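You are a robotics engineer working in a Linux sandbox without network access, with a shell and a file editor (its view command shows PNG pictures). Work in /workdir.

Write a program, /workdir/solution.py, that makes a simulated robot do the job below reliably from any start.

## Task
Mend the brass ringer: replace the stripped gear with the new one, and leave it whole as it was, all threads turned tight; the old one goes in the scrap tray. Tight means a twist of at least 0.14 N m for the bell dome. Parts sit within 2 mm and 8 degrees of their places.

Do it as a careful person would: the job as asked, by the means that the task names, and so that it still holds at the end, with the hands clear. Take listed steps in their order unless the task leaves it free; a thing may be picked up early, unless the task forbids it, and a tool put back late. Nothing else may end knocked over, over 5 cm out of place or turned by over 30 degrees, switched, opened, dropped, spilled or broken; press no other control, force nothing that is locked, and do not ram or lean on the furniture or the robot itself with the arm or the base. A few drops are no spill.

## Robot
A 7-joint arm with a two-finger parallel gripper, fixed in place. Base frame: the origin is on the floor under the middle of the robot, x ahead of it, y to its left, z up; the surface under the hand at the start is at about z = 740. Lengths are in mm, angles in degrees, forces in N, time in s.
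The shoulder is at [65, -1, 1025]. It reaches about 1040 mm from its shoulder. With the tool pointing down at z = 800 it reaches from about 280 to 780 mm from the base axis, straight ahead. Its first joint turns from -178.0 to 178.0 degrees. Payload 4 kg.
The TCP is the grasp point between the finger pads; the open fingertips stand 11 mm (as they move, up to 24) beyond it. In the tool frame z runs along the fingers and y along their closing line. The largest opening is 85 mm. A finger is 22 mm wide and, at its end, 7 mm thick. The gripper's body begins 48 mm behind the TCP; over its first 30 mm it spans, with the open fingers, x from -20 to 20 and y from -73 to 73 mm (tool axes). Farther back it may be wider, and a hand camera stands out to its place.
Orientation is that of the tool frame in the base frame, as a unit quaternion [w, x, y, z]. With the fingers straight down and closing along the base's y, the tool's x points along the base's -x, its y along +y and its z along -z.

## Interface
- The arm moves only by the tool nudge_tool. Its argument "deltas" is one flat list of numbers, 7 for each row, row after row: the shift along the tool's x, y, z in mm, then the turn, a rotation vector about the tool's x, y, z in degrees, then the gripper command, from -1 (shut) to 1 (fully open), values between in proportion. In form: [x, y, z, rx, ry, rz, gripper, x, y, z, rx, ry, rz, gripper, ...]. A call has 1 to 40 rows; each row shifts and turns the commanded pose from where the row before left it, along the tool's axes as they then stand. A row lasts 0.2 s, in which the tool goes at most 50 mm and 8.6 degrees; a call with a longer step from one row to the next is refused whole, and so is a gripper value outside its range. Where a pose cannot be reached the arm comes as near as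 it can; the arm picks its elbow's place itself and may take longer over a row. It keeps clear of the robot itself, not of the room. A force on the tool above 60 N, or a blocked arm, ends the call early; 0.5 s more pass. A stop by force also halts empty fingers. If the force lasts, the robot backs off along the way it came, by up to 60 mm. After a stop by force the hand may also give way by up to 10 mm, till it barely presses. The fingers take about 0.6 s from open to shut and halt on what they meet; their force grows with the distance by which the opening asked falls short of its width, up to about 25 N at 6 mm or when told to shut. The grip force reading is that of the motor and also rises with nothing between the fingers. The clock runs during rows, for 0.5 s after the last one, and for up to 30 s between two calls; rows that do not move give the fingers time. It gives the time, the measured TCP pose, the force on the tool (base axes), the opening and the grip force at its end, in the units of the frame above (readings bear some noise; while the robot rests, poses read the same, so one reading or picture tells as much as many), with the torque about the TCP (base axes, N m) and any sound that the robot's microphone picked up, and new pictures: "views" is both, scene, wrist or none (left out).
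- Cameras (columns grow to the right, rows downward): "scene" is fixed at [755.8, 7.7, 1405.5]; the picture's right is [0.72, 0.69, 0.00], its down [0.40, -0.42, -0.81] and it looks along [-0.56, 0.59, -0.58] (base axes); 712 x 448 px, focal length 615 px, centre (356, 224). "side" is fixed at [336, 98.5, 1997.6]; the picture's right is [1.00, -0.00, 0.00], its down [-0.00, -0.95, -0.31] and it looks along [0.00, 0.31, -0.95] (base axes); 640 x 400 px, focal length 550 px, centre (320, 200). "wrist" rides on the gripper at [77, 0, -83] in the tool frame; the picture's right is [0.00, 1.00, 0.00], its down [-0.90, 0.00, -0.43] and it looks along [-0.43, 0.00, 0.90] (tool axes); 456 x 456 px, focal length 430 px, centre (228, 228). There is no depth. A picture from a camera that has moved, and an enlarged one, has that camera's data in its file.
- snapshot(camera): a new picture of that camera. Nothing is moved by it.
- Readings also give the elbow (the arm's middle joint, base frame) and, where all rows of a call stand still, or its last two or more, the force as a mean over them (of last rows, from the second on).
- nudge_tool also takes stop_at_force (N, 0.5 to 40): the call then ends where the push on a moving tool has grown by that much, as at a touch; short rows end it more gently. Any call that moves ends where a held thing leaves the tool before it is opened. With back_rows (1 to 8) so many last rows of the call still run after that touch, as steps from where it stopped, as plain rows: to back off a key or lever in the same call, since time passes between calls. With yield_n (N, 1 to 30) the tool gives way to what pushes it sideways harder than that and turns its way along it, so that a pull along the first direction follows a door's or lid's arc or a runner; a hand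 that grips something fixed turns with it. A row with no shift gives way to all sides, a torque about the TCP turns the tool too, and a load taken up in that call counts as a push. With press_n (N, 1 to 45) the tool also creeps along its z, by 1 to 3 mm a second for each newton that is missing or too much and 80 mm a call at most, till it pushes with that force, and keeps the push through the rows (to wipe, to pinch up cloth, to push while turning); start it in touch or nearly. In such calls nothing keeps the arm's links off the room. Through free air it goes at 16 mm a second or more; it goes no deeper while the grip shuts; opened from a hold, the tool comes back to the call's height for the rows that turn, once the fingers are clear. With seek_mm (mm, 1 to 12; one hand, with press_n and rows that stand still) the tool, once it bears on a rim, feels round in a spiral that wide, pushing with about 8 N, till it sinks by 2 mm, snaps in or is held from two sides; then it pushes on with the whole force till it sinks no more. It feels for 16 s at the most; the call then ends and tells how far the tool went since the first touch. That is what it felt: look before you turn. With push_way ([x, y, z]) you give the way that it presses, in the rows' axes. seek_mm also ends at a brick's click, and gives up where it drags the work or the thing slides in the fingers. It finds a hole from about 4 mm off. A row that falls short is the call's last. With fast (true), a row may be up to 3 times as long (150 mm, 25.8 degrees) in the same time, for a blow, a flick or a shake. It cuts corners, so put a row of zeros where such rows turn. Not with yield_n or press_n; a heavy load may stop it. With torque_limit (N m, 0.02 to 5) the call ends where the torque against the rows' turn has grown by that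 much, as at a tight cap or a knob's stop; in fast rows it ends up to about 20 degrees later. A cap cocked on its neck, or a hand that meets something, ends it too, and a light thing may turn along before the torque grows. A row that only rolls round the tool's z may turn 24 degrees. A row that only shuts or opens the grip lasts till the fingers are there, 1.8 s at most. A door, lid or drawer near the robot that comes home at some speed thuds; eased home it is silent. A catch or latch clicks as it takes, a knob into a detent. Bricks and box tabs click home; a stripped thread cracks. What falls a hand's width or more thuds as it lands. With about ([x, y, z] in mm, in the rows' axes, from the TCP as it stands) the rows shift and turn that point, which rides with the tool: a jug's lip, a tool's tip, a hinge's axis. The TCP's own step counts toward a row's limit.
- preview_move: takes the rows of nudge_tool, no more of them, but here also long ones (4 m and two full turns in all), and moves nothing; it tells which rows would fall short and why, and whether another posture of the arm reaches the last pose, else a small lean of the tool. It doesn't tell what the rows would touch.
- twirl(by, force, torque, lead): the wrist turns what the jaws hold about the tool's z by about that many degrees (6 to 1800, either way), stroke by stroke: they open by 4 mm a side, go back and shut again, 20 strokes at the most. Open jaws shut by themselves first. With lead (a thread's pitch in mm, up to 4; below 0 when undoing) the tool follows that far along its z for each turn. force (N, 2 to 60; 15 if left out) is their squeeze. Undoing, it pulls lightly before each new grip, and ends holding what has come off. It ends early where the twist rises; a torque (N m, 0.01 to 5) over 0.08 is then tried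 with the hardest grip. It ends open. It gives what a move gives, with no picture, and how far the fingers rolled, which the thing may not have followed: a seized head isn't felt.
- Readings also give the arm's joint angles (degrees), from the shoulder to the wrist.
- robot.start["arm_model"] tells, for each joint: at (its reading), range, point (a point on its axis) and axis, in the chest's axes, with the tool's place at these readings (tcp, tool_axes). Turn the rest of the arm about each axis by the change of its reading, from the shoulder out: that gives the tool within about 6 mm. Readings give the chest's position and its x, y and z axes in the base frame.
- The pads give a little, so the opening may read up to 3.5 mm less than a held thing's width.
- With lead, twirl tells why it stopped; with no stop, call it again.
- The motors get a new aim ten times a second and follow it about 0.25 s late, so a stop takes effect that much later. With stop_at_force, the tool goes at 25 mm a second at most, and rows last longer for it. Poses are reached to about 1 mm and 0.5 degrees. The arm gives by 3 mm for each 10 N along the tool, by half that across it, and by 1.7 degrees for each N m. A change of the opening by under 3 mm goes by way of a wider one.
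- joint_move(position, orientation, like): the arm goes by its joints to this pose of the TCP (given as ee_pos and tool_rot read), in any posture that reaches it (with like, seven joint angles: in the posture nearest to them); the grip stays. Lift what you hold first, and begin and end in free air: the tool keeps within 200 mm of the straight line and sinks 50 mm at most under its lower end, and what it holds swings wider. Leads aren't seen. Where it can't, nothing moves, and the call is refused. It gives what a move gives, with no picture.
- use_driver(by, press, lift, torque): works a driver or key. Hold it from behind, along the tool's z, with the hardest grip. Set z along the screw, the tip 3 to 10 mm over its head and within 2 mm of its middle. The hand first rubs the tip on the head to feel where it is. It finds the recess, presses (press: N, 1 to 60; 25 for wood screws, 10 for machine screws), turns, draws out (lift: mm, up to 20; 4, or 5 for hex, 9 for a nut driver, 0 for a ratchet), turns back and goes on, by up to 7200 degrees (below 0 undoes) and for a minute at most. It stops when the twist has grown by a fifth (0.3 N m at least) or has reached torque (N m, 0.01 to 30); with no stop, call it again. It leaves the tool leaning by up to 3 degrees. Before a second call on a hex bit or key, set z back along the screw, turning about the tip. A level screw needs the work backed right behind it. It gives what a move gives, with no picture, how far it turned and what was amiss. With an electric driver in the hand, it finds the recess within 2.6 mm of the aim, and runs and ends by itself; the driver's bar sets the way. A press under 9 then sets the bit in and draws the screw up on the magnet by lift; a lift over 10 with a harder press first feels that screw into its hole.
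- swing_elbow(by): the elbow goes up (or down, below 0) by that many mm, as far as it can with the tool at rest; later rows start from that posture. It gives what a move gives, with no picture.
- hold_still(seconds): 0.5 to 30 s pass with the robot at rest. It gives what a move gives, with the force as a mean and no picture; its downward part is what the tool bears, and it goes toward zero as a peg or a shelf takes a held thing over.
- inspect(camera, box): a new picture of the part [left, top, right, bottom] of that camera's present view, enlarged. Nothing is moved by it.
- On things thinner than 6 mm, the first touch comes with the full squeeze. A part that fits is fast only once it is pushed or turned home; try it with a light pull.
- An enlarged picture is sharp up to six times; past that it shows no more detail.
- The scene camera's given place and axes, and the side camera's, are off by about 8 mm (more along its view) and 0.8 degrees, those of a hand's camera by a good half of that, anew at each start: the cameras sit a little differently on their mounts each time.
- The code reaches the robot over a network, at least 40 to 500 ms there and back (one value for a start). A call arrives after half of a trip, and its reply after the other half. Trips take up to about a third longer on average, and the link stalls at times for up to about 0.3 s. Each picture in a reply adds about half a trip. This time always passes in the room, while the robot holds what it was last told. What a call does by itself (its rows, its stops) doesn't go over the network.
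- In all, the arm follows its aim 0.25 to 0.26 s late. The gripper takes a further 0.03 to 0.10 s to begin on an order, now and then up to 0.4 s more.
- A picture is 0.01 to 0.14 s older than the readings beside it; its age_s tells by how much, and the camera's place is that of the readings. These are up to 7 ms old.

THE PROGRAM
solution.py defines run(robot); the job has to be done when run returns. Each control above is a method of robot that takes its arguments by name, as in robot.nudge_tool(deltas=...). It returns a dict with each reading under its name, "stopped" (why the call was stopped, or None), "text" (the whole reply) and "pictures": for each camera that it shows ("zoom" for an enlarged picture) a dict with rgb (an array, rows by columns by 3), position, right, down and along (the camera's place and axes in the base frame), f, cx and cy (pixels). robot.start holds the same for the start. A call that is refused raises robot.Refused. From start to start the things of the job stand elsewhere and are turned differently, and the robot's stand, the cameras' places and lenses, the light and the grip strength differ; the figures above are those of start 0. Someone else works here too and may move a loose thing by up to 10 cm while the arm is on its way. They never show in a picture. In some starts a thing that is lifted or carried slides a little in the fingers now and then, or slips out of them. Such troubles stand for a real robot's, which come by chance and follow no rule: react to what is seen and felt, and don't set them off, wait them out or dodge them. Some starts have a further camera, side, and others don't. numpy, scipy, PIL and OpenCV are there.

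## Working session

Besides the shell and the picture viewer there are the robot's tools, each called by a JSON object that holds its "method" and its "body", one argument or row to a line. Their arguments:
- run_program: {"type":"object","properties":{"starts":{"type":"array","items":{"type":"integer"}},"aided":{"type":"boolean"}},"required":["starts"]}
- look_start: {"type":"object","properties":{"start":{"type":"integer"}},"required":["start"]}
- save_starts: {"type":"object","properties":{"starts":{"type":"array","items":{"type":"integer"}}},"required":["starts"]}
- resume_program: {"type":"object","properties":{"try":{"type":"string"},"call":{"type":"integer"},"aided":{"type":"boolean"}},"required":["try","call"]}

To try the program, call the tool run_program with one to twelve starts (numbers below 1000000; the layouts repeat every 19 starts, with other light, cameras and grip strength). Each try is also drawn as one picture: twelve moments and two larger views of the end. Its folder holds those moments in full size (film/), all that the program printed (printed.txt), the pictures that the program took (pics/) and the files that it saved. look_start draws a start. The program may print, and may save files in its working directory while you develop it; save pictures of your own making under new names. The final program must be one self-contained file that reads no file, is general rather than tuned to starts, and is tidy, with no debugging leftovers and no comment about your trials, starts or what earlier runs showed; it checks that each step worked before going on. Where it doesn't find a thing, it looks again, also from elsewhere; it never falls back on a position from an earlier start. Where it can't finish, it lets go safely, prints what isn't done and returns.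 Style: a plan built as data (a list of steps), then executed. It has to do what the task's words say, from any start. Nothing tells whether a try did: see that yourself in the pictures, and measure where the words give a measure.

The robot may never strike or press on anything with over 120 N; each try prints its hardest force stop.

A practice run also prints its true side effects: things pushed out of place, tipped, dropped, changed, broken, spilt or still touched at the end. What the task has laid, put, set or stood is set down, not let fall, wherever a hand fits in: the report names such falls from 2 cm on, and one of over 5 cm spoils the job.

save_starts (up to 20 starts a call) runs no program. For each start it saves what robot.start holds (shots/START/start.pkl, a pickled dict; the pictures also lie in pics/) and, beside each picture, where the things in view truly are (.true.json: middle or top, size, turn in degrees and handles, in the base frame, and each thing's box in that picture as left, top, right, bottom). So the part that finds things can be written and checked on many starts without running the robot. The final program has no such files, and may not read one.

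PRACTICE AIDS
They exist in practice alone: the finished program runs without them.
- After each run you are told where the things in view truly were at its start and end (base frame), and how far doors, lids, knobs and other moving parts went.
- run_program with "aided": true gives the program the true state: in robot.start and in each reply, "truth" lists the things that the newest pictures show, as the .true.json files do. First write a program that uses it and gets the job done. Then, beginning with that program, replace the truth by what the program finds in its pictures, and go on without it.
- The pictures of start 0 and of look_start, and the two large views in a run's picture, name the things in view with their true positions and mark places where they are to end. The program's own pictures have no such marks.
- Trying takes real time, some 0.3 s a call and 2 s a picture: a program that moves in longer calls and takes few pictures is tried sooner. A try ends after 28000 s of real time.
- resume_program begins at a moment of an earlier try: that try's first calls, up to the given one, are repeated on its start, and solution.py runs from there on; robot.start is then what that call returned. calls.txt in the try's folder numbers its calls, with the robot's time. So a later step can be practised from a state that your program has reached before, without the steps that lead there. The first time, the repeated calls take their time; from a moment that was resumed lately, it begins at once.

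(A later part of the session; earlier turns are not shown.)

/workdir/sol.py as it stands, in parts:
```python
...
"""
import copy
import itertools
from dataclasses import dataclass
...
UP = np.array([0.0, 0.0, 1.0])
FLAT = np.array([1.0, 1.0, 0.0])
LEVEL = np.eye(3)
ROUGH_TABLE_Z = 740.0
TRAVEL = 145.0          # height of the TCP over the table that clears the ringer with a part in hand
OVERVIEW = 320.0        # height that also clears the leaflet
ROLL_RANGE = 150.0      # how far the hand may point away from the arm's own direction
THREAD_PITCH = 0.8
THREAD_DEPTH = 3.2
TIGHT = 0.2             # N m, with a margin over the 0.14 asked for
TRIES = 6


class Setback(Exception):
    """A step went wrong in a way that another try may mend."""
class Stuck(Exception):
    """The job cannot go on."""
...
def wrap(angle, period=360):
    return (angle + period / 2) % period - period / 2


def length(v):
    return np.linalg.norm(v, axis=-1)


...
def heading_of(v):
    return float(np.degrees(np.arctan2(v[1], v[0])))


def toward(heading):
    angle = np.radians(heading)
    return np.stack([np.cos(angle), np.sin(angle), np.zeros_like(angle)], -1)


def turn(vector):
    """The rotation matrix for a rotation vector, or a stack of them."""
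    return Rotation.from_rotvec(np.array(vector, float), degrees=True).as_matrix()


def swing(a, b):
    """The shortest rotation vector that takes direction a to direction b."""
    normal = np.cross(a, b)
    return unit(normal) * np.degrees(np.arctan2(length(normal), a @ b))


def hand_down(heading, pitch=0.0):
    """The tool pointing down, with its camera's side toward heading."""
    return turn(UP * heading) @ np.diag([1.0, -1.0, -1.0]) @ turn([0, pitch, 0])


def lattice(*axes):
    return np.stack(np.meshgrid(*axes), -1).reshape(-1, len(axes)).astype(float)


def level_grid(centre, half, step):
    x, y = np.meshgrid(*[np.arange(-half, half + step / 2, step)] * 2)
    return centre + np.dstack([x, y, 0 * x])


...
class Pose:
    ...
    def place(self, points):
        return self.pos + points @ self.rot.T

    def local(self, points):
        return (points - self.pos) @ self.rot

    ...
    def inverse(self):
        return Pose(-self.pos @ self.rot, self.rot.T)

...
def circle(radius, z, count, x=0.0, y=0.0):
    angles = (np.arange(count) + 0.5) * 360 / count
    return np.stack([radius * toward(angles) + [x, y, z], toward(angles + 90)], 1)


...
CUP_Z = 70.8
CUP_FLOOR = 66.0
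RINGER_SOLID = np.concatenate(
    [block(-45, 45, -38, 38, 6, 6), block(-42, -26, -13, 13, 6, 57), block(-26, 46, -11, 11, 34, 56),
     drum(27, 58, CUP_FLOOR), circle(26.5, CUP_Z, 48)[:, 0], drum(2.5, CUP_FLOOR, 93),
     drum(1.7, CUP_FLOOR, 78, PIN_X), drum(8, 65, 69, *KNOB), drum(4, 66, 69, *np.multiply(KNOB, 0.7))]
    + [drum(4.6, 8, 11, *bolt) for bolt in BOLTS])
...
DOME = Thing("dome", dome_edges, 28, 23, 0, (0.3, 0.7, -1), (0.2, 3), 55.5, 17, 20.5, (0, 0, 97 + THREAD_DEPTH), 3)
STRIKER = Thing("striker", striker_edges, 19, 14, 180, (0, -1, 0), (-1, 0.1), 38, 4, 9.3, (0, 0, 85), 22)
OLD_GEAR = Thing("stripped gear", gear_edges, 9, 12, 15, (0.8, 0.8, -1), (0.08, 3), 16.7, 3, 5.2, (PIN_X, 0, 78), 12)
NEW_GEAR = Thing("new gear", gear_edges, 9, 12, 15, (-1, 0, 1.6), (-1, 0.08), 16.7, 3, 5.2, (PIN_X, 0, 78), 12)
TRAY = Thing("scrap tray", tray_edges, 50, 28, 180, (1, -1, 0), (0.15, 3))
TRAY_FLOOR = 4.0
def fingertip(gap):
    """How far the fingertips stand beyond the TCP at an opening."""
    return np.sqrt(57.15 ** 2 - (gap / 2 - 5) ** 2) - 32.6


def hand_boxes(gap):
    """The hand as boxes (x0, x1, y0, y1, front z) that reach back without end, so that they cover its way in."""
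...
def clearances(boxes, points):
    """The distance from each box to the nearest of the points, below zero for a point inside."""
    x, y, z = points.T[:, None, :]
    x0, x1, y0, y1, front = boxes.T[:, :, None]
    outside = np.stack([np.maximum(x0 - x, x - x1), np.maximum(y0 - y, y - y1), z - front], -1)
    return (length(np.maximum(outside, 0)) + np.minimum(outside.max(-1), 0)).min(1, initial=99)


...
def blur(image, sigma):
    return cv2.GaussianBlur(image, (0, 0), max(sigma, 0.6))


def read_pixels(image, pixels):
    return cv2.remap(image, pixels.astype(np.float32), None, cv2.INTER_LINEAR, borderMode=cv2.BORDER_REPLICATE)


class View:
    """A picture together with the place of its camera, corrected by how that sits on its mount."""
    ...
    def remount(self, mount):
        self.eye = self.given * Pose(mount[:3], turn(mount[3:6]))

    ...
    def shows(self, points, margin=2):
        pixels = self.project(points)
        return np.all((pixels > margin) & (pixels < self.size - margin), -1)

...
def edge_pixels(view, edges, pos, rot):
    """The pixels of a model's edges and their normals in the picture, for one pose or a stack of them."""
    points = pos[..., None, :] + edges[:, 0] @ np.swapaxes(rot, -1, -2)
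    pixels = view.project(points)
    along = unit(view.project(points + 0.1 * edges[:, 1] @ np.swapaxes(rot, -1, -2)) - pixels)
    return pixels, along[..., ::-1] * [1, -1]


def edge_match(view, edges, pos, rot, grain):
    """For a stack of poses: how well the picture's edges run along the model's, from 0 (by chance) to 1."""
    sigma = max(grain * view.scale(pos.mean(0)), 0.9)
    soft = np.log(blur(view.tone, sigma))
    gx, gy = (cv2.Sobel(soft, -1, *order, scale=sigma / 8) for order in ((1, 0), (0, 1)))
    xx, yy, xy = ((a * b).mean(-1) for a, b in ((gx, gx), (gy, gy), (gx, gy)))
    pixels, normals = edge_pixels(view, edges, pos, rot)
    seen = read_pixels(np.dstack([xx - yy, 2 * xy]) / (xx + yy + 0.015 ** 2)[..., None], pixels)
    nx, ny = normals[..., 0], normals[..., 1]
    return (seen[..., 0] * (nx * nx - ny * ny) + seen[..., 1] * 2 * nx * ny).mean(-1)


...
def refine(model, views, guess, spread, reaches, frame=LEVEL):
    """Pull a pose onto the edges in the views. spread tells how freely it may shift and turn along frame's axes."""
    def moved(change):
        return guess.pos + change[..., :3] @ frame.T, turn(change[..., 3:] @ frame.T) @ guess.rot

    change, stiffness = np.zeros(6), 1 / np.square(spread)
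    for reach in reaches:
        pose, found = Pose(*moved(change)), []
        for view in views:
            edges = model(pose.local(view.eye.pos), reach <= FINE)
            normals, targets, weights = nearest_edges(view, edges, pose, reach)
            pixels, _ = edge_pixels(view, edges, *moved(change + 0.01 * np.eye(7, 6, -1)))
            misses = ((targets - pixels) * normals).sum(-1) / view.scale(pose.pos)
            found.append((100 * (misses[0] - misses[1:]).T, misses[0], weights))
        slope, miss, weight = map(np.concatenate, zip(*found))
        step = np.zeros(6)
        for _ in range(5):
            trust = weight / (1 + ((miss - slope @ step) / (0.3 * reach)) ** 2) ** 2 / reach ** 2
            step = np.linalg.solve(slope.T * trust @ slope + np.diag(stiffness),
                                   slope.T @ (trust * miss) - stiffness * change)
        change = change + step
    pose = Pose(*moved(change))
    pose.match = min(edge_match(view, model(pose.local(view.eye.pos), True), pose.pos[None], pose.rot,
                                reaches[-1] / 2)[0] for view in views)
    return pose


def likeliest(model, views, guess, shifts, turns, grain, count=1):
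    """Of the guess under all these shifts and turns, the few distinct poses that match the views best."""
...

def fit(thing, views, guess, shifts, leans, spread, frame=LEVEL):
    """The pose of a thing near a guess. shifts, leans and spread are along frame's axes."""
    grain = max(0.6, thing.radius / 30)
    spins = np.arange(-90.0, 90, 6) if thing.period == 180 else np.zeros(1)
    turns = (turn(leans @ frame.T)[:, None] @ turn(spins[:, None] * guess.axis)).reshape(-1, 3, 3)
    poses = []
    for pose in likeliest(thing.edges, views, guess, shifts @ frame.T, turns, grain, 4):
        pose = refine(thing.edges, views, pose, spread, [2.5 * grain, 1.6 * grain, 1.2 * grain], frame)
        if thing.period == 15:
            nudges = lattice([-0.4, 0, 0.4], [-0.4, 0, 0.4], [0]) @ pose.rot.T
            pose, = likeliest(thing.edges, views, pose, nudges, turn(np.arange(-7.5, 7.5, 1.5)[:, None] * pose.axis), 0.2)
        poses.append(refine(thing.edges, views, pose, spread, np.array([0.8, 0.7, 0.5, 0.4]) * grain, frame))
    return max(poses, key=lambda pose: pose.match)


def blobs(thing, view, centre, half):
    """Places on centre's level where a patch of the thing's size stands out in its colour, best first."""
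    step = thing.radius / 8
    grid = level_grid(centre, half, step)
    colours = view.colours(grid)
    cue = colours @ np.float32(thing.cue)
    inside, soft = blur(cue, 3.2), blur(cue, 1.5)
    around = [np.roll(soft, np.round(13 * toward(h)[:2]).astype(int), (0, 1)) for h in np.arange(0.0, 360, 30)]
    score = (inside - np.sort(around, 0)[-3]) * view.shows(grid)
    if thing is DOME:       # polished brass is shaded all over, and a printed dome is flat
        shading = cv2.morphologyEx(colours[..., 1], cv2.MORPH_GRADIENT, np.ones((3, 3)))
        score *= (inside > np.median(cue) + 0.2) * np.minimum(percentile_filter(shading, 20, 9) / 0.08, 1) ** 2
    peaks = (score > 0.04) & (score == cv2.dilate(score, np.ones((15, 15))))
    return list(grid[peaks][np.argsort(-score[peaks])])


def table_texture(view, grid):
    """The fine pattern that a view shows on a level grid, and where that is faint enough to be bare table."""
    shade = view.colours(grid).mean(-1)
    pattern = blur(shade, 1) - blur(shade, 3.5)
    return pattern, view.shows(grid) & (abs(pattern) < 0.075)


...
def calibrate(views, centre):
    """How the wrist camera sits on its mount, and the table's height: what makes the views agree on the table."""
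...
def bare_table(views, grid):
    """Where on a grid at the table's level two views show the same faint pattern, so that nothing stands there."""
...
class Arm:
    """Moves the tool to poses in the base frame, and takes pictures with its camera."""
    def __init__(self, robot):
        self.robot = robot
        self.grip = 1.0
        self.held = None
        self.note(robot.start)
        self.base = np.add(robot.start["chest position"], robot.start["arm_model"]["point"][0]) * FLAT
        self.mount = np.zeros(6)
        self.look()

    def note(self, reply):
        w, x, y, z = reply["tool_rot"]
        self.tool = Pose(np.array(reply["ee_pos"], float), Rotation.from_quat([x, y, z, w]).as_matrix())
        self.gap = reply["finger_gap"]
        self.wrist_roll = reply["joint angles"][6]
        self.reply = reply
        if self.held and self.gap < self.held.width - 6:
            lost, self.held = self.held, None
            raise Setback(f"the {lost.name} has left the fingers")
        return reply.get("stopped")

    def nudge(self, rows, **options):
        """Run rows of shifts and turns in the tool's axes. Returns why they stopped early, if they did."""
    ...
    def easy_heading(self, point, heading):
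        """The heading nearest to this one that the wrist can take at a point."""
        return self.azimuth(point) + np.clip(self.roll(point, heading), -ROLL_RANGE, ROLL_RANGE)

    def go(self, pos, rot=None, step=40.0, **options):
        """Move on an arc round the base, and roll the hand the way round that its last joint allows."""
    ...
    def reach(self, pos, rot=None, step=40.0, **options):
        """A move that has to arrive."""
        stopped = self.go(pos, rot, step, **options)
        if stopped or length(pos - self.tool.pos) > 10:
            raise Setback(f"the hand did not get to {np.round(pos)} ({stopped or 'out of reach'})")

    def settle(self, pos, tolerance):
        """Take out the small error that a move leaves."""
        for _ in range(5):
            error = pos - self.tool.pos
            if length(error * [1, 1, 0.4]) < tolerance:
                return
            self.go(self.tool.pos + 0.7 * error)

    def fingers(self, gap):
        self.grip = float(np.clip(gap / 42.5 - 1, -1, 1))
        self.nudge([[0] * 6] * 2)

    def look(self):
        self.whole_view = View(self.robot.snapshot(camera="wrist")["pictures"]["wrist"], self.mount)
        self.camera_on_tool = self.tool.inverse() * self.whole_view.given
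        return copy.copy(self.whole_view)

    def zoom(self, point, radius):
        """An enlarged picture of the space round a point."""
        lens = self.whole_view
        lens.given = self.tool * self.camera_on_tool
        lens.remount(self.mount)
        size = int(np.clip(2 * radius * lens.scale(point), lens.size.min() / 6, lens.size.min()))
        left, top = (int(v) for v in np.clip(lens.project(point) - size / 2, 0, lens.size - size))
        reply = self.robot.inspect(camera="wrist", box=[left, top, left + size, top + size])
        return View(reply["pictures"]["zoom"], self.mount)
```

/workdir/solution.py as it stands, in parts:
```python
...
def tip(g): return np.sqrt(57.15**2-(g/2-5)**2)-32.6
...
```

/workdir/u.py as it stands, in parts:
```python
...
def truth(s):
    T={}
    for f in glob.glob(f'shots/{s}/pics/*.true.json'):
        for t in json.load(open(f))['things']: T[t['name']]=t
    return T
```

```bash
cd /workdir && python - <<'E'
s=open('sol.py').read()
s=s.replace('''        self.held = None
        self.note(robot.start)
''','''        self.held = None
        self.offset = np.zeros(3)       # from the tool's readings to the frame of the camera's
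        self.note(robot.start)
''')
s=s.replace('''        self.tool = Pose(np.array(reply["ee_pos"], float), Rotation''','''        self.tool = Pose(self.offset + reply["ee_pos"], Rotation''')
s=s.replace('''        self.look()

    def note''','''        self.lens = View(robot.start["pictures"]["wrist"])
        self.camera_on_tool = self.tool.inverse() * self.lens.given

    def note''')
a=s.index("    def look(self):"); b=s.index("        size = int(np.clip(2 * radius")
s=s[:a]+'''    def look(self):
        return View(self.robot.snapshot(camera="wrist")["pictures"]["wrist"], self.mount)

    def zoom(self, point, radius):
        """An enlarged picture of the space round a point."""
        lens = self.lens
        lens.given = self.tool * self.camera_on_tool
        lens.remount(self.mount)
'''+s[b:]
s=s.replace("import copy\n","")
s=s.replace("TRIES = 6\n","TRIES = 6\nCAMERA = np.array([77.0, 0.0, -83.4])       # in the tool's frame\nSEEN = 0.45             # the least match of a model with a picture that counts as seeing the thing\n")
a=s.index("def blobs("); b=s.index("def table_texture(")
s=s[:a]+'''def blobs(thing, views, centre, half):
    """Places on centre's level where a patch of the thing's size stands out in its colour, best first."""
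    grid, scores = level_grid(centre, half, thing.radius / 8), []
    for view in views:
        colours = view.colours(grid)
        cue = colours @ np.float32(thing.cue)
        inside, soft = blur(cue, 3.2), blur(cue, 1.5)
        around = [np.roll(soft, np.round(13 * toward(h)[:2]).astype(int), (0, 1)) for h in np.arange(0.0, 360, 30)]
        score = (inside - np.sort(around, 0)[-3]) * view.shows(grid)
        if thing is DOME:       # polished brass is shaded all over, and a printed dome is flat
            shading = cv2.morphologyEx(colours[..., 1], cv2.MORPH_GRADIENT, np.ones((3, 3)))
            score *= (inside > np.median(cue) + 0.2) * np.minimum(percentile_filter(shading, 20, 9) / 0.08, 1) ** 2
        scores.append(score)
    score = np.sort(scores, 0)[-2:].min(0)
    peaks = (score > 0.05) & (score == cv2.dilate(score, np.ones((15, 15))))
    return list(grid[peaks][np.argsort(-score[peaks])])


def redness(view, points):
    colours = view.colours(points[None])[0]
    return float(np.median(colours[:, 0] - colours[:, 2]))


'''+s[b:]
s=s.replace('''def fit(thing, views, guess, shifts, leans, spread, frame=LEVEL):
    """The pose of a thing near a guess. shifts, leans and spread are along frame's axes."""
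    grain = max(0.6, thing.radius / 30)
    spins = np.arange(-90.0, 90, 6) if thing.period == 180 else np.zeros(1)
''','''def fit(thing, views, guess, within, spread, leans=np.zeros((1, 3)), spin=90, frame=LEVEL):
    """The pose of a thing near a guess. It is sought within these shifts, leans and spins along frame's axes."""
    grain = max(0.6, thing.radius / 30)
    steps = np.array([1.7, 1.7, 3.4]) * grain
    shifts = lattice(*(step * np.arange(-(most // step), most // step + 1) for most, step in zip(within, steps)))
    spins = np.arange(-spin, spin + 1, 6.0) if thing.period == 180 else np.zeros(1)
''')
s=s.replace('''    pixels, normals = edge_pixels(view, edges, pos, rot)
    seen = read_pixels(np.dstack([xx - yy, 2 * xy]) / (xx + yy + 0.015 ** 2)[..., None], pixels)
    nx, ny = normals[..., 0], normals[..., 1]
    return (seen[..., 0] * (nx * nx - ny * ny) + seen[..., 1] * 2 * nx * ny).mean(-1)
''','''    ways, matches = np.dstack([xx - yy, 2 * xy]) / (xx + yy + 0.015 ** 2)[..., None], []
    for k in range(0, len(pos), 2000):
        pixels, normals = edge_pixels(view, edges, pos[k:k + 2000], rot[k:k + 2000])
        seen, nx, ny = read_pixels(ways, pixels), normals[..., 0], normals[..., 1]
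        matches.append((seen[..., 0] * (nx * nx - ny * ny) + seen[..., 1] * 2 * nx * ny).mean(-1))
    return np.concatenate(matches)
''')
s=s.replace("pose.pos[None], pose.rot,\n","pose.pos[None], pose.rot[None],\n")
s+='''

# ---------------------------------------------------------------- the job

LEANS = np.array([tilt * toward(h) for tilt in (16, 32, 46) for h in np.arange(0.0, 360, 720 / tilt ** 0.9)])
MAP_HALF = 480


class Job:
    """What is known of the bench, and the steps of the work."""

    def __init__(self, robot):
        self.robot = robot
        self.arm = Arm(robot)
        self.table = ROUGH_TABLE_Z
        self.ringer = None
        self.places = {}        # where each loose thing was last seen or put
        self.grasp = None       # the held part's pose in the tool's frame

    # ---- getting about

    def above(self, point, height):
        return point * FLAT + UP * (self.table + height)

    def rise(self, height=TRAVEL):
        """Draw the hand back along its own axis, slowly at first, till it is this high."""
        arm = self.arm
        for most, step in ((30, 4), (400, 20)):
            way = min((self.table + height - arm.tool.pos[2]) / max(-arm.tool.axis[2], 0.5), most)
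            if way > 3:
                arm.reach(arm.tool.pos - way * arm.tool.axis, step=step)

    def travel(self, point, rot, height=TRAVEL):
        self.rise(height)
        self.arm.reach(self.above(point, height), rot, 25 if self.arm.held else 40)

    def in_reach(self, points):
        return abs(length((points - self.arm.base) * FLAT) - 490) < 230

    def work_heading(self):
        """The heading at which the fingers close across the line from post to pin."""
        yaw = self.ringer.yaw
        return yaw if abs(self.arm.roll(self.ringer.pos, yaw)) < ROLL_RANGE - 10 else yaw + 180

    def seat(self, part):
        return self.ringer * Pose(np.array(part.seat, float), LEVEL)

    # ---- the ringer and the table

    def domes_in(self, view):
        """Where a picture seems to show the dome on the ringer, likeliest first."""
        spots = [spot for spot in blobs(DOME, [view], UP * (self.table + 88), 850) if self.in_reach(spot)][:5]
        poses = [fit(DOME, [view], Pose(spot + 9 * UP, LEVEL), (24, 24, 0), (9, 9, 9, 0.1, 0.1, 0.1)) for spot in spots]
        ranked = sorted(enumerate(poses), key=lambda entry: 0.08 * entry[0] - entry[1].match)
        return [pose for _, pose in ranked if pose.match > SEEN]

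    def dome_sightings(self):
        """Guesses at the dome's place: from the fixed cameras, and then from all round the robot."""
        arm = self.arm
        cameras = [name for name in ("scene", "side") if name in self.robot.start["pictures"]]
        for azimuth in [None] + sorted(np.arange(-100.0, 101, 40), key=lambda a: abs(a - arm.azimuth(arm.tool.pos))):
            views = []
            if azimuth is not None:
                self.travel(arm.base + 460 * toward(azimuth), hand_down(azimuth + ROLL_RANGE), OVERVIEW)
                views.append(arm.look())
            views += [View(self.robot.snapshot(camera=name)["pictures"][name]) for name in cameras]
            for view in views:
                yield from self.domes_in(view)[:1]

    def find_dome(self):
        for guess in self.dome_sightings():
            guess.pos = self.above(guess.pos, 97)
            heading = self.arm.azimuth(guess.pos) + 135 * np.sign(self.arm.wrist_roll)
            views = self.two_views(guess.pos, heading, OVERVIEW, partial(self.arm.zoom, guess.pos, 80))
            dome = fit(DOME, views, guess, (36, 36, 14), (9, 9, 9, 0.1, 0.1, 0.1))
            if dome.match > 0.55 and abs(dome.pos[2] - guess.pos[2]) < 25:
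                return dome
        raise Stuck("the ringer is nowhere to be seen")

    def survey(self):
        """Look at the ringer from all sides, for the camera's mount, the ringer's place and a map of the table."""
        arm = self.arm
        dome, sense = self.find_dome(), np.sign(arm.wrist_roll)
        views, offsets = [], []
        for roll, height, pitch in ((135, 260, 0), (45, 260, 0), (-45, 260, 0), (-135, 260, 0), (-90, 170, 20), (90, 170, -20)):
            arm.reach(self.above(dome.pos, height), hand_down(arm.azimuth(dome.pos) + sense * roll, pitch))
            views.append(arm.look())
            offsets.append(views[-1].given.pos - arm.tool.place(CAMERA))
        arm.mount, self.table = calibrate(views, self.above(dome.pos, 0))
        arm.offset = arm.offset + np.mean(offsets, 0)
        arm.note(arm.reply)

        dome = fit(DOME, views, Pose(self.above(dome.pos, 97), LEVEL), (16, 16, 0), (9, 9, 2, 0.1, 0.1, 0.1))
        yaws = turn(np.arange(0.0, 360, 1.5)[:, None] * UP)
        stand, = likeliest(stand_edges, views, Pose(self.above(dome.pos, 0), LEVEL), np.zeros((1, 3)), yaws, 1.0)
        self.ringer = refine(stand_edges, views, stand, (0.02, 0.02, 0.02, 0.01, 0.01, 3), (2, 1.5, 1, 1))
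        if dome.match < SEEN:
            raise Setback("the ringer does not look as it should")
        self.places = {DOME: dome, STRIKER: self.seat(STRIKER), OLD_GEAR: self.seat(OLD_GEAR)}

        self.survey_views = views
        self.map = level_grid(self.ringer.pos, MAP_HALF, 1.0)
        self.bare = bare_table(views, self.map)
        self.table_redness = redness(views[0], self.map[(self.bare > 0) & views[0].shows(self.map)][::20])

    def distance_to(self, mask):
        """For each point of the map, how far it is from the nearest one that is marked."""
        return cv2.distanceTransform((mask == 0).astype(np.uint8), cv2.DIST_L2, 5)

    def known_ground(self):
        """The map's points that are bare table or lie under the ringer or a thing that has been seen."""
        known = (self.bare > 0) | np.all(abs(self.ringer.local(self.map))[..., :2] < (60, 55), -1)
        for thing, pose in self.places.items():
            known |= length((self.map - pose.pos) * FLAT) < 1.3 * thing.radius + 10
        return known

    def free_spot(self, part):
        """A place on the bare table near the ringer with room all round."""
        room = np.minimum(self.distance_to(self.bare == 0), length(self.map - self.ringer.pos) - 65)
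        for thing, pose in self.places.items():
            if thing is not part:
                room = np.minimum(room, length((self.map - pose.pos) * FLAT) - 1.3 * thing.radius)
        worth = np.minimum(room, part.radius + 32) - 0.06 * length(self.map - self.ringer.pos)
        best = np.unravel_index(np.where(self.in_reach(self.map), worth, -99).argmax(), room.shape)
        if room[best] < part.radius + 8:
            raise Stuck(f"there is no room on the table for the {part.name}")
        return self.map[best]

    # ---- finding loose things

    def two_views(self, point, heading, height, take_picture):
        rot, views = hand_down(self.arm.easy_heading(point, heading)), []
        for side in (-40, 40):
            self.travel(point + side * rot[:, 1], rot, height)
            views.append(take_picture())
        return views

    def spots(self, thing, views):
        """Where these views seem to show a thing, on the table or in the ringer's cup."""
        off_table = self.distance_to(self.known_ground())
        on_table = []
        for spot in blobs(thing, views, self.above(self.ringer.pos, 0.8 * thing.height), MAP_HALF - 10):
            col, row, _ = np.round(spot - self.map[0, 0]).astype(int)
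            if off_table[row, col] < thing.radius + 15 and self.in_reach(spot):
                on_table.append(self.above(spot, thing.height))
        in_cup = blobs(thing, views, self.above(self.ringer.pos, CUP_FLOOR + thing.height), 50) if thing.width else []
        for spot in on_table[:8] + in_cup[:2]:
            pose = Pose(spot, LEVEL)
            if any(view.shows(spot) and self.has_colour(thing, pose, view) for view in views):
                yield pose

    def has_colour(self, thing, pose, view):
        low, high = thing.tint
        return low < redness(view, pose.place(circle(0.6 * thing.radius, 0, 24)[:, 0])) - self.table_redness < high

    def guesses(self, thing):
        """Where to look for a thing: where it was, then what shows from ever farther places over the table."""
        if thing in self.places:
            yield self.places[thing]
        else:
            yield from itertools.islice(self.spots(thing, self.survey_views), 2)
        last, visited = self.places.get(thing, self.ringer).pos, []
        for count in range(10):
            if count % 2 == 0:
                places = self.map[::16, ::16][self.known_ground()[::16, ::16]]
                places = [p for p in places[self.in_reach(places)] if all(length(p - v) > 150 for v in visited)]
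                if not places:
                    return
                visited.append(min(places, key=lambda p: length((p - last) * FLAT)))
            heading = self.arm.easy_heading(visited[-1], self.ringer.yaw + 180 * count)
            views = self.two_views(visited[-1] + 40 * toward(heading), heading, LOOKOUT, self.arm.look)
            self.bare |= bare_table(views, self.map)
            yield from itertools.islice(self.spots(thing, views), 3)

    def measure(self, thing, guess):
        """The pose of a thing from two close views, or None if it is not near the guess."""
        away = (guess.pos - self.ringer.pos) * FLAT
        heading = heading_of(away) if 25 < length(away) < 90 else self.work_heading()
        height = max(TRAVEL, guess.pos[2] - self.table + 90) if thing.width else LOOKOUT - 50
        slack = 5 + 0.2 * thing.radius
        views = self.two_views(guess.pos, heading, height, partial(self.arm.zoom, guess.pos, 1.3 * thing.radius + 12))
        start, spread = Pose(guess.pos, turn(UP * guess.yaw)), (5, 5, 5, 10, 10, 10)
        pose = fit(thing, views, start, (slack, slack, 4.5), spread)
        if pose.match < 0.6 and thing.radius < 20:
            leaning = fit(thing, views, start, (slack, slack, 4.5) if thing.radius < 10 else (4, 4, 4.5), spread, LEANS)
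            pose = max(pose, leaning, key=lambda p: p.match)
        return pose if pose.match > SEEN and self.has_colour(thing, pose, views[0]) else None

    def locate(self, thing):
        for guess in self.guesses(thing):
            pose = self.measure(thing, guess)
            if pose:
                self.places[thing] = pose
                return pose
        raise Stuck(f"the {thing.name} is nowhere to be seen")

    # ---- handling parts

    def clearest(self, part, choices):
        """Of (tool pose, cost) pairs, the pose that best keeps the open hand off everything but the part."""
        solid = [self.ringer.place(RINGER_SOLID)]
        solid += [pose.place(thing.solid()) for thing, pose in self.places.items() if thing is not part]
        depth = self.distance_to(self.known_ground())[::12, ::12]
        unknown = (self.map[::12, ::12] + UP * np.minimum(1.7 * depth, 265)[..., None])[depth > 10]
        near = choices[0][0].pos
        solid, unknown = (points[length((points - near) * FLAT) < 170] for points in (np.concatenate(solid), unknown))
        boxes = hand_boxes(part.width + OPENING)
        corners = np.array([(x, y, box[4]) for box in boxes for x in box[:2] for y in box[2:4]])

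        def cost(choice):
            tool, cost = choice
            gaps = np.append(clearances(boxes, tool.local(solid)), 2 * (tool.place(corners)[:, 2].min() - self.table))
            doubt = np.clip(10 - clearances(boxes[4:], tool.local(unknown)), 0, 20)
            return cost + np.square(np.maximum(4 - gaps, 0)).sum() + 0.1 * np.maximum(12 - gaps, 0).sum() + 0.1 * doubt.sum()

        return min(choices, key=cost)[0]

    def choose_grasp(self, part, pose):
        """The tool's pose for taking a part: square to its axis where there is room, and leaning where not."""
        upright = turn(swing(UP, pose.axis)) if pose.tilt > 4 and part is not DOME else LEVEL
        waist = pose.place(-part.waist * UP)
        best = pose.yaw if part is STRIKER else self.work_heading()
        choices = []
        for heading, pitch in lattice(best + np.arange(0, 360, 15), (0, -10, 10, -20, 20, -30, 30)):
            rot = upright @ hand_down(heading, pitch)
            pos = waist - rot[:, 2] * (fingertip(part.width) - part.bite + part.waist)
            if abs(self.arm.roll(pos, heading)) < ROLL_RANGE:
                askew = abs(wrap(heading - best, 180)) / (8 if part is STRIKER else 90)
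                rolling = abs(wrap(heading - self.work_heading())) / 150
                choices.append((Pose(pos, rot), askew + rolling + abs(pitch) / 6 + length(swing(-UP, rot[:, 2])) / 15))
        return self.clearest(part, choices)

    def approach(self, tool, distance):
        """Come in along the tool's axis till this far short of a pose."""
        way = (self.table + TRAVEL - tool.pos[2]) / -tool.axis[2]
        self.travel(tool.pos - way * tool.axis, tool.rot)
        if way > distance + 20:
            self.arm.reach(tool.pos - (distance + 20) * tool.axis, tool.rot, 20)
        self.arm.reach(tool.pos - distance * tool.axis, tool.rot, 5, stop_at_force=6)

    def take(self, part):
        """Find a part, grip it and lift it."""
        arm = self.arm
        if arm.held is part:
            return
        pose = self.locate(part)
        tool = self.choose_grasp(part, pose)
        arm.fingers(part.width + OPENING)
        self.approach(tool, 28)
        seen = fit(part, [arm.zoom(pose.pos, 1.3 * part.radius + 6)], pose, (2.1, 2.1, 0), (2, 2, 0.05, 0.1, 0.1, 5), spin=6)
        if seen.match < 0.7 * min(pose.match, 0.6):
            raise Setback(f"the {part.name} is no longer where it was")
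        tool.pos = tool.pos + seen.pos - pose.pos
        arm.settle(tool.pos - 28 * tool.axis, 1.0)
        arm.go(tool.pos, step=3, stop_at_force=4)
        if length(arm.tool.pos - tool.pos) > 2.5:
            raise Setback(f"the fingers met something on their way to the {part.name}")
        arm.fingers(0)
        if abs(arm.gap - part.width) > 3:
            arm.fingers(part.width + OPENING)
            raise Setback(f"the fingers closed on {arm.gap:.0f} mm, not on the {part.name}")
        self.hold(part, seen)
        self.rise()

    def hold(self, part, pose):
        self.arm.held = part
        self.grasp = self.arm.tool.inverse() * pose
        self.grasp.pos[1] = 0

    def see_held(self):
        """Measure the held part, which may have slid in the fingers, and return its pose."""
        arm, part = self.arm, self.arm.held
        guess = arm.tool * self.grasp
        views = [arm.zoom(guess.pos - UP * part.height / 3, 1.2 * part.radius + 8)]
        lean = 0.1 if part is DOME else 5
        pose = fit(part, views, guess, (2.1, 1.1, 0), (2, 1, 0.5, 0.1, lean, 5), spin=6, frame=arm.tool.rot)
        if pose.match < SEEN + 0.15:
            leans = lattice([0], [0] if part is DOME else np.arange(-24, 25, 12), [0])
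            slid = fit(part, views, guess, (5, 1.1, 9), (3, 1, 3, 0.1, lean, 5), leans, 6, arm.tool.rot)
            pose = max(pose, slid, key=lambda p: p.match)
        if pose.match > 0.3:
            self.grasp = arm.tool.inverse() * pose
        return arm.tool * self.grasp

    def tool_for(self, top, heading):
        """The tool's pose that holds the part upright with its top at a point."""
        rot = hand_down(heading)
        axis = rot @ self.grasp.axis
        if length(swing(axis, UP)) > 2.5:
            rot = turn(swing(axis, UP)) @ rot
        return Pose(top - rot @ self.grasp.pos, rot)

    def release(self):
        arm, part = self.arm, self.arm.held
        self.places[part], arm.held = arm.tool * self.grasp, None
        arm.fingers(part.width + OPENING)
        self.rise()

    def put_down(self, floor):
        """Lower the held part onto a point, till it is felt to stand, and let go."""
        arm, part = self.arm, self.arm.held
        headings = [h for h in self.work_heading() + np.arange(0, 360, 15) if abs(arm.roll(floor, h)) < ROLL_RANGE]
        tool = self.clearest(part, [(self.tool_for(floor + UP * part.height, h), abs(wrap(h - self.work_heading())) / 150)
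                                    for h in headings])
        self.approach(tool, 16)
        arm.go(tool.pos - 6 * UP, step=1.5, stop_at_force=3)
        if arm.tool.pos[2] - tool.pos[2] > 8:
            raise Setback(f"something is in the way of the {part.name}")
        self.release()

    # ---- the steps

    def check_supplies(self):
        self.locate(TRAY)
        self.locate(NEW_GEAR)

    def grip_dome(self, top, roll):
        """Bring the open fingers round the dome on the ringer, whose top is this high."""
        arm = self.arm
        pos = self.above(self.ringer.pos, top - DOME.bite + fingertip(DOME.width))
        tool = Pose(pos, hand_down(arm.azimuth(pos) + roll))
        arm.fingers(DOME.width + OPENING + 4)
        if length(arm.tool.pos - pos) > 12:
            self.approach(tool, 0)
        arm.reach(tool.pos, tool.rot)
        arm.settle(pos, 0.8)

    def unscrew_dome(self):
        """Turn the dome back stroke by stroke, till a light pull brings it away."""
        arm, rise = self.arm, 0.0
        for _ in range(10):
            self.grip_dome(97 + rise, -ROLL_RANGE)
            arm.fingers(0)
            if abs(arm.gap - DOME.width) > 3:
                raise Setback("the fingers did not close on the dome")
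            self.hold(DOME, Pose(self.above(self.ringer.pos, 97 + rise), LEVEL))
            arm.nudge([[0, 0, -THREAD_PITCH / 36, 0, 0, -10]] * 30, torque_limit=0.8, yield_n=3)
            rise = min(rise + THREAD_PITCH * 300 / 360, THREAD_DEPTH)
            low = arm.tool.pos[2]
            arm.nudge([[0, 0, -0.7, 0, 0, 0]] * 10, stop_at_force=6, yield_n=2)
            if arm.tool.pos[2] - low > 5:
                return self.rise()
            arm.held = None
        raise Stuck("the dome does not come off")

    def set_aside(self, part):
        self.take(part)
        self.put_down(self.free_spot(part))

    def in_tray(self, pose):
        return np.all(abs(self.places[TRAY].local(pose.pos))[:2] < (45, 35))

    def scrap(self, part):
        self.take(part)
        tray = self.locate(TRAY)
        self.put_down(self.above(tray.pos, TRAY_FLOOR))
        gear = self.locate(part)
        if not self.in_tray(gear):
            raise Setback(f"the {part.name} is not in the tray")

    def inspect_pin(self):
        """Measure the post and the bare pin from close to where the parts will be put on."""
        cup = self.ringer * Pose(UP * CUP_Z, LEVEL)
        self.arm.fingers(85)
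        self.approach(Pose(self.above(self.seat(NEW_GEAR).pos, 118), hand_down(self.work_heading())), 0)
        views = [self.arm.zoom(cup.pos + 4 * UP, 32)]
        shifts = lattice(*[np.arange(-1.5, 1.6, 0.25)] * 2, [-0.6, 0, 0.6])
        cup, = likeliest(cup_edges, views, cup, shifts, LEVEL[None], 0.25)
        cup = refine(cup_edges, views, cup, (1, 1, 0.5, 0.01, 0.01, 0.5), (0.5, 0.4, 0.3, 0.3))
        if cup.match < 0.35:
            raise Setback("the bare pin is not to be seen")
        self.ringer = cup * Pose(-UP * CUP_Z, LEVEL)

    def held_squarely(self, part):
        """Whether the part sits in the fingers so that they can put it on the ringer."""
        askew = wrap(heading_of(self.grasp.rot[:, 0]), 180) if part is STRIKER else 0
        depth = fingertip(part.width) - self.grasp.pos[2]
        return (length(swing(-UP, self.grasp.axis)) < 7 and abs(askew) < 25 and abs(self.grasp.pos[0]) < 6
                and depth < part.bite + 1.6)

    def put_on(self, part):
        """Lower a part onto its pin or post, giving way sideways, and try round about if it lands on the tip."""
        arm, seat = self.arm, self.seat(part)
        self.take(part)
        self.see_held()
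        if not self.held_squarely(part):
            self.put_down(self.free_spot(part))
            self.take(part)
        heading = self.work_heading()
        if part is STRIKER:
            heading += wrap(heading_of(self.grasp.rot[:, 0]), 180)
        hover = seat.pos + UP * (part.lift + 4)
        self.approach(self.tool_for(hover + 6 * UP, heading), 0)
        for miss in [np.zeros(3)] * 2 + [1.2 * toward(heading + h) for h in (0.0, 180, 90, 270)]:
            for _ in range(4):
                pose = self.see_held()
                error = hover + miss - pose.pos
                if length(error * FLAT) < 0.45 and error[2] < 1.5 and pose.tilt < 3:
                    break
                arm.go(arm.tool.pos + error * [0.8, 0.8, 1], step=3) if pose.tilt < 3 else arm.go(
                    *vars(self.tool_for(hover + miss, heading)).values(), step=3)
            arm.go(arm.tool.pos - UP * (pose.pos[2] - seat.pos[2] + 3), step=0.7, stop_at_force=7, yield_n=1.5)
            proud = (arm.tool * self.grasp).pos[2] - seat.pos[2]
            if proud < 1.8:
                return self.release()
            arm.go(arm.tool.pos + UP * (part.lift + 4 - proud), step=2)
        raise Setback(f"the {part.name} does not go on")

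    def fit_part(self, part):
        self.put_on(part)
        pose, seat = self.locate(part), self.seat(part)
        if length(pose.pos - seat.pos) > 2 or pose.tilt > 6:
            raise Setback(f"the {part.name} does not sit in its place")

    def holds_twist(self):
        """Whether the dome stands a twist of TIGHT without turning on."""
        arm = self.arm
        arm.fingers(0)
        held = False
        for _ in range(30):
            arm.nudge([[0, 0, 0, 0, 0, 0.4]] + [[0] * 6] * 2)
            held = arm.reply["ft_torque"][2] > TIGHT
            if held:
                break
        arm.fingers(DOME.width + OPENING + 4)
        return held

    def tighten_dome(self):
        arm, sunk = self.arm, 0.0
        for _ in range(8):
            self.grip_dome(97 + THREAD_DEPTH - sunk, 60)
            stopped = arm.note(self.robot.twirl(by=560, force=15, lead=THREAD_PITCH, torque=TIGHT + 0.02))
            sunk = min(sunk + abs(arm.reply["fingers rolled"]) / 360 * THREAD_PITCH, THREAD_DEPTH)
            if stopped:
                self.grip_dome(97 + THREAD_DEPTH - sunk, 0)
                if self.holds_twist():
                    break
        else:
            raise Stuck("the dome does not come tight")
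        self.rise()
        self.places[DOME] = Pose(self.above(self.ringer.pos, 97), LEVEL)
        if abs(self.locate(DOME).pos[2] - self.table - 97) > 2:
            raise Stuck("the dome has bound before it was down")

    def withdraw(self):
        self.arm.fingers(85)
        self.rise(LOOKOUT)

    def let_go(self):
        """Leave things safe after giving up."""
        try:
            if self.arm.held:
                self.rise()
                self.put_down(self.free_spot(self.arm.held))
            self.rise(LOOKOUT)
        except (Setback, Stuck, self.robot.Refused) as trouble:
            print(f"While letting go: {trouble}")


PLAN = [
    ("survey the ringer", Job.survey),
    ("find the scrap tray and the new gear", Job.check_supplies),
    ("unscrew the dome", Job.unscrew_dome),
    ("set the dome aside", Job.set_aside, DOME),
    ("set the striker aside", Job.set_aside, STRIKER),
    ("put the stripped gear in the scrap tray", Job.scrap, OLD_GEAR),
    ("inspect the bare pin", Job.inspect_pin),
    ("fit the new gear", Job.fit_part, NEW_GEAR),
    ("fit the striker", Job.fit_part, STRIKER),
    ("put the dome on", Job.fit_part, DOME),
    ("screw the dome tight", Job.tighten_dome),
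    ("take the hand away", Job.withdraw),
]


def carry_out(job, words, action, *things):
    """Do one step, trying again after setbacks. Returns whether it is done."""
    for _ in range(TRIES):
        try:
            action(job, *things)
            return True
        except (Setback, job.robot.Refused) as trouble:
            print(f"{words}: {trouble}")
        except Stuck as trouble:
            print(f"{words}: {trouble}")
            break
    return False


def run(robot):
    job = Job(robot)
    for done, step in enumerate(PLAN):
        if not carry_out(job, *step):
            job.let_go()
            print("Not done: " + "; ".join(words for words, *_ in PLAN[done:]))
            return
    print("The ringer is mended.")
'''
s=s.replace('''OVERVIEW = 320.0        # height that also clears the leaflet
''','''LOOKOUT = 260.0         # height from which the table is searched
OVERVIEW = 320.0        # height that also clears the leaflet
OPENING = 12.0          # by how much the fingers open beyond a part's width
''')
s=s.replace('''                arm.go(arm.tool.pos + error * [0.8, 0.8, 1], step=3) if pose.tilt < 3 else arm.go(
                    *vars(self.tool_for(hover + miss, heading)).values(), step=3)
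''','''                tool = self.tool_for(hover + miss, heading)
                arm.go(tool.pos, tool.rot, 3) if pose.tilt >= 3 else arm.go(arm.tool.pos + error * [0.8, 0.8, 1], step=3)
''')
open('sol.py','w').write(s)
E
cat > dev_tail.py <<'E'


# ---- development logging (not part of the final program)
import time as _time, pickle as _pickle, traceback as _tb
np.set_printoptions(suppress=True, linewidth=200, precision=2)
_LOG = open('log.txt', 'w')
def log(*a): print(*a, file=_LOG, flush=True)
class _Robot:
    def __init__(s, robot): s._r = robot; s.start = robot.start; s.Refused = robot.Refused; s.n = 0; s.truth = {}
    def __getattr__(s, name):
        f = getattr(s._r, name)
        def call(**kw):
            s.n += 1; r = f(**kw)
            for t in r.get('truth') or []: s.truth[t['name']] = t
            o = {k: v for k, v in kw.items() if k != 'deltas'}
            if name in ('snapshot', 'inspect'):
                log(f'  #{s.n}', name, [(t['name'], t.get('centre'), t.get('tilt'), t.get('yaw')) for t in r.get('truth') or [] if 'gear' in t['name'] or 'bell' in t['name']])
            else:
                log(f'  #{s.n}', r['time'], name[:5], len(kw.get('deltas', [])) // 7, o or '', r['ee_pos'], 'F', r['contact_force'], 'Tz', r['ft_torque'][2], 'gap', r['finger_gap'], 'j7', r['joint angles'][6], r.get('fingers rolled', ''), (r['stopped'] or '')[:90])
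            return r
        return call
def _show(v):
    if isinstance(v, Pose): return f'<{v.pos} tilt {min(v.tilt,180-v.tilt):.1f} yaw {v.yaw:.1f} m {v.match:.2f}>'
    if isinstance(v, Thing): return v.name
    if isinstance(v, (np.ndarray, float, bool, np.bool_, tuple)): return str(v)[:90]
    return '' if v is not None else 'None'
def _wrap(owner, name, n=2):
    f = owner[name] if isinstance(owner, dict) else getattr(owner, name)
    def g(*a, **k):
        t = _time.process_time(); r = f(*a, **k)
        log(name, *[_show(v) for v in a[:n]], '->', _show(r), f'{_time.process_time()-t:.1f}s' * (isinstance(owner, dict))); return r
    owner.__setitem__(name, g) if isinstance(owner, dict) else setattr(owner, name, g)
for _n, _k in (('fit', 3), ('calibrate', 0)): _wrap(globals(), _n, _k)
for _n in ('measure', 'choose_grasp', 'free_spot', 'see_held', 'held_squarely', 'holds_twist'): _wrap(Job, _n)
_carry_out = carry_out
def carry_out(job, words, *a):
    log('=====', words, job.robot.n)
    try: return _carry_out(job, words, *a)
    except Exception: print(_tb.format_exc()[-900:]); return False
    finally:
        log('ringer', _show(job.ringer), 'table', job.table, 'offset', job.arm.offset, 'mount', list(job.arm.mount.round(3)))
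        state = {k: v for k, v in vars(job).items() if k not in ('robot', 'arm', 'places', 'survey_views', 'map', 'ringer', 'grasp')}
        _pickle.dump(dict(state=state, mount=job.arm.mount, offset=job.arm.offset, ringer=job.ringer and (job.ringer.pos, job.ringer.rot)), open('state.pkl', 'wb'))
_print = print
def print(*a): _print(*a); log('PRINT', *a)
_run = run
def run(robot): _run(_Robot(robot))
E
cat sol.py dev_tail.py > solution.py; python -c "import sol; print(len(sol.LEANS), len(sol.RINGER_SOLID))"; wc -l sol.py
```

```text
35 3446
1091 sol.py
```

{"method": "run_program", "body": {
  "starts": [2],
  "aided": true
}}

```text
start 2: the program crashed; ended at 0 s after 0 calls; force stops 0; side effects: none; picture: runs/020_start2/film.png
truly, at the start (base frame, mm): new gear middle [290.0, 506.0, 746.0], turned -176.0 degrees; bell dome middle [280.0, 568.0, 826.0], turned 0.0 degrees; scrap tray top [428.0, 499.0, 744.0], turned 84.0 degrees; scrap tray middle [428.0, 499.0, 754.0], turned 84.0 degrees
truly, at the end (base frame, mm): new gear middle [290.0, 506.0, 746.0], turned -176.0 degrees; bell dome middle [280.0, 568.0, 826.0], turned 0.0 degrees; scrap tray top [428.0, 499.0, 744.0], turned 84.0 degrees; scrap tray middle [428.0, 499.0, 754.0], turned 84.0 degrees
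Traceback (most recent call last):
  File "solution.py", line 1138, in run
    def run(robot): _run(_Robot(robot))
                    ~~~~^^^^^^^^^^^^^^^
  File "solution.py", line 1087, in run
    if not carry_out(job, *step):
           ~~~~~~~~~^^^^^^^^^^^^
  File "solution.py", line 1128, in carry_out
    log('=====', words, job.robot.n)
    ~~~^^^^^^^^^^^^^^^^^^^^^^^^^^^^^
  File "solution.py", line 1098, in log
    def log(*a): print(*a, file=_LOG, flush=True)
                 ~~~~~^^^^^^^^^^^^^^^^^^^^^^^^^^^
TypeError: print() got an unexpected keyword argument 'file'
```

```bash
cd /workdir && sed -i 's/^def log(\*a): print(\*a, file=_LOG, flush=True)/def log(*a): _print(*a, file=_LOG, flush=True)/' dev_tail.py && cat sol.py dev_tail.py > solution.py
```

```text
(no output)
```

{"method": "run_program", "body": {
  "starts": [2],
  "aided": true
}}

```text
start 2: the program ran to its end; ended at 412 s after 225 calls; force stops 0; side effects: none; picture: runs/021_start2/film.png
truly, at the start (base frame, mm): new gear middle [290.0, 506.0, 746.0], turned -176.0 degrees; bell dome middle [280.0, 568.0, 826.0], turned 0.0 degrees; scrap tray top [428.0, 499.0, 744.0], turned 84.0 degrees; scrap tray middle [428.0, 499.0, 754.0], turned 84.0 degrees
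truly, at the end (base frame, mm): new gear middle [290.0, 506.0, 746.0], turned -176.0 degrees; bell striker middle [227.0, 464.0, 747.0], turned 0.0 degrees; bell dome middle [164.0, 524.0, 752.0], turned -176.0 degrees; stripped gear middle [295.0, 568.0, 812.0], turned 3.0 degrees; scrap tray top [428.0, 499.0, 744.0], turned 84.0 degrees; leaflet middle [219.0, 733.0, 873.0], turned 4.0 degrees; scrap tray middle [428.0, 499.0, 754.0], turned 84.0 degrees; swarf magnet middle [645.0, 503.0, 751.0], turned 0.0 degrees; brush wheel middle [684.0, 588.0, 765.0], turned 0.0 degrees
put the stripped gear in the scrap tray: the fingers closed on 29 mm, not on the stripped gear
put the stripped gear in the scrap tray: the fingers closed on 28 mm, not on the stripped gear
put the stripped gear in the scrap tray: the fingers closed on 28 mm, not on the stripped gear
put the stripped gear in the scrap tray: the fingers closed on 28 mm, not on the stripped gear
put the stripped gear in the scrap tray: the fingers closed on 29 mm, not on the stripped gear
put the stripped gear in the scrap tray: the fingers closed on 28 mm, not on the stripped gear
Not done: put the stripped gear in the scrap tray; inspect the bare pin; fit the new gear; fit the striker; put the dome on; screw the dome tight; take the hand away
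```

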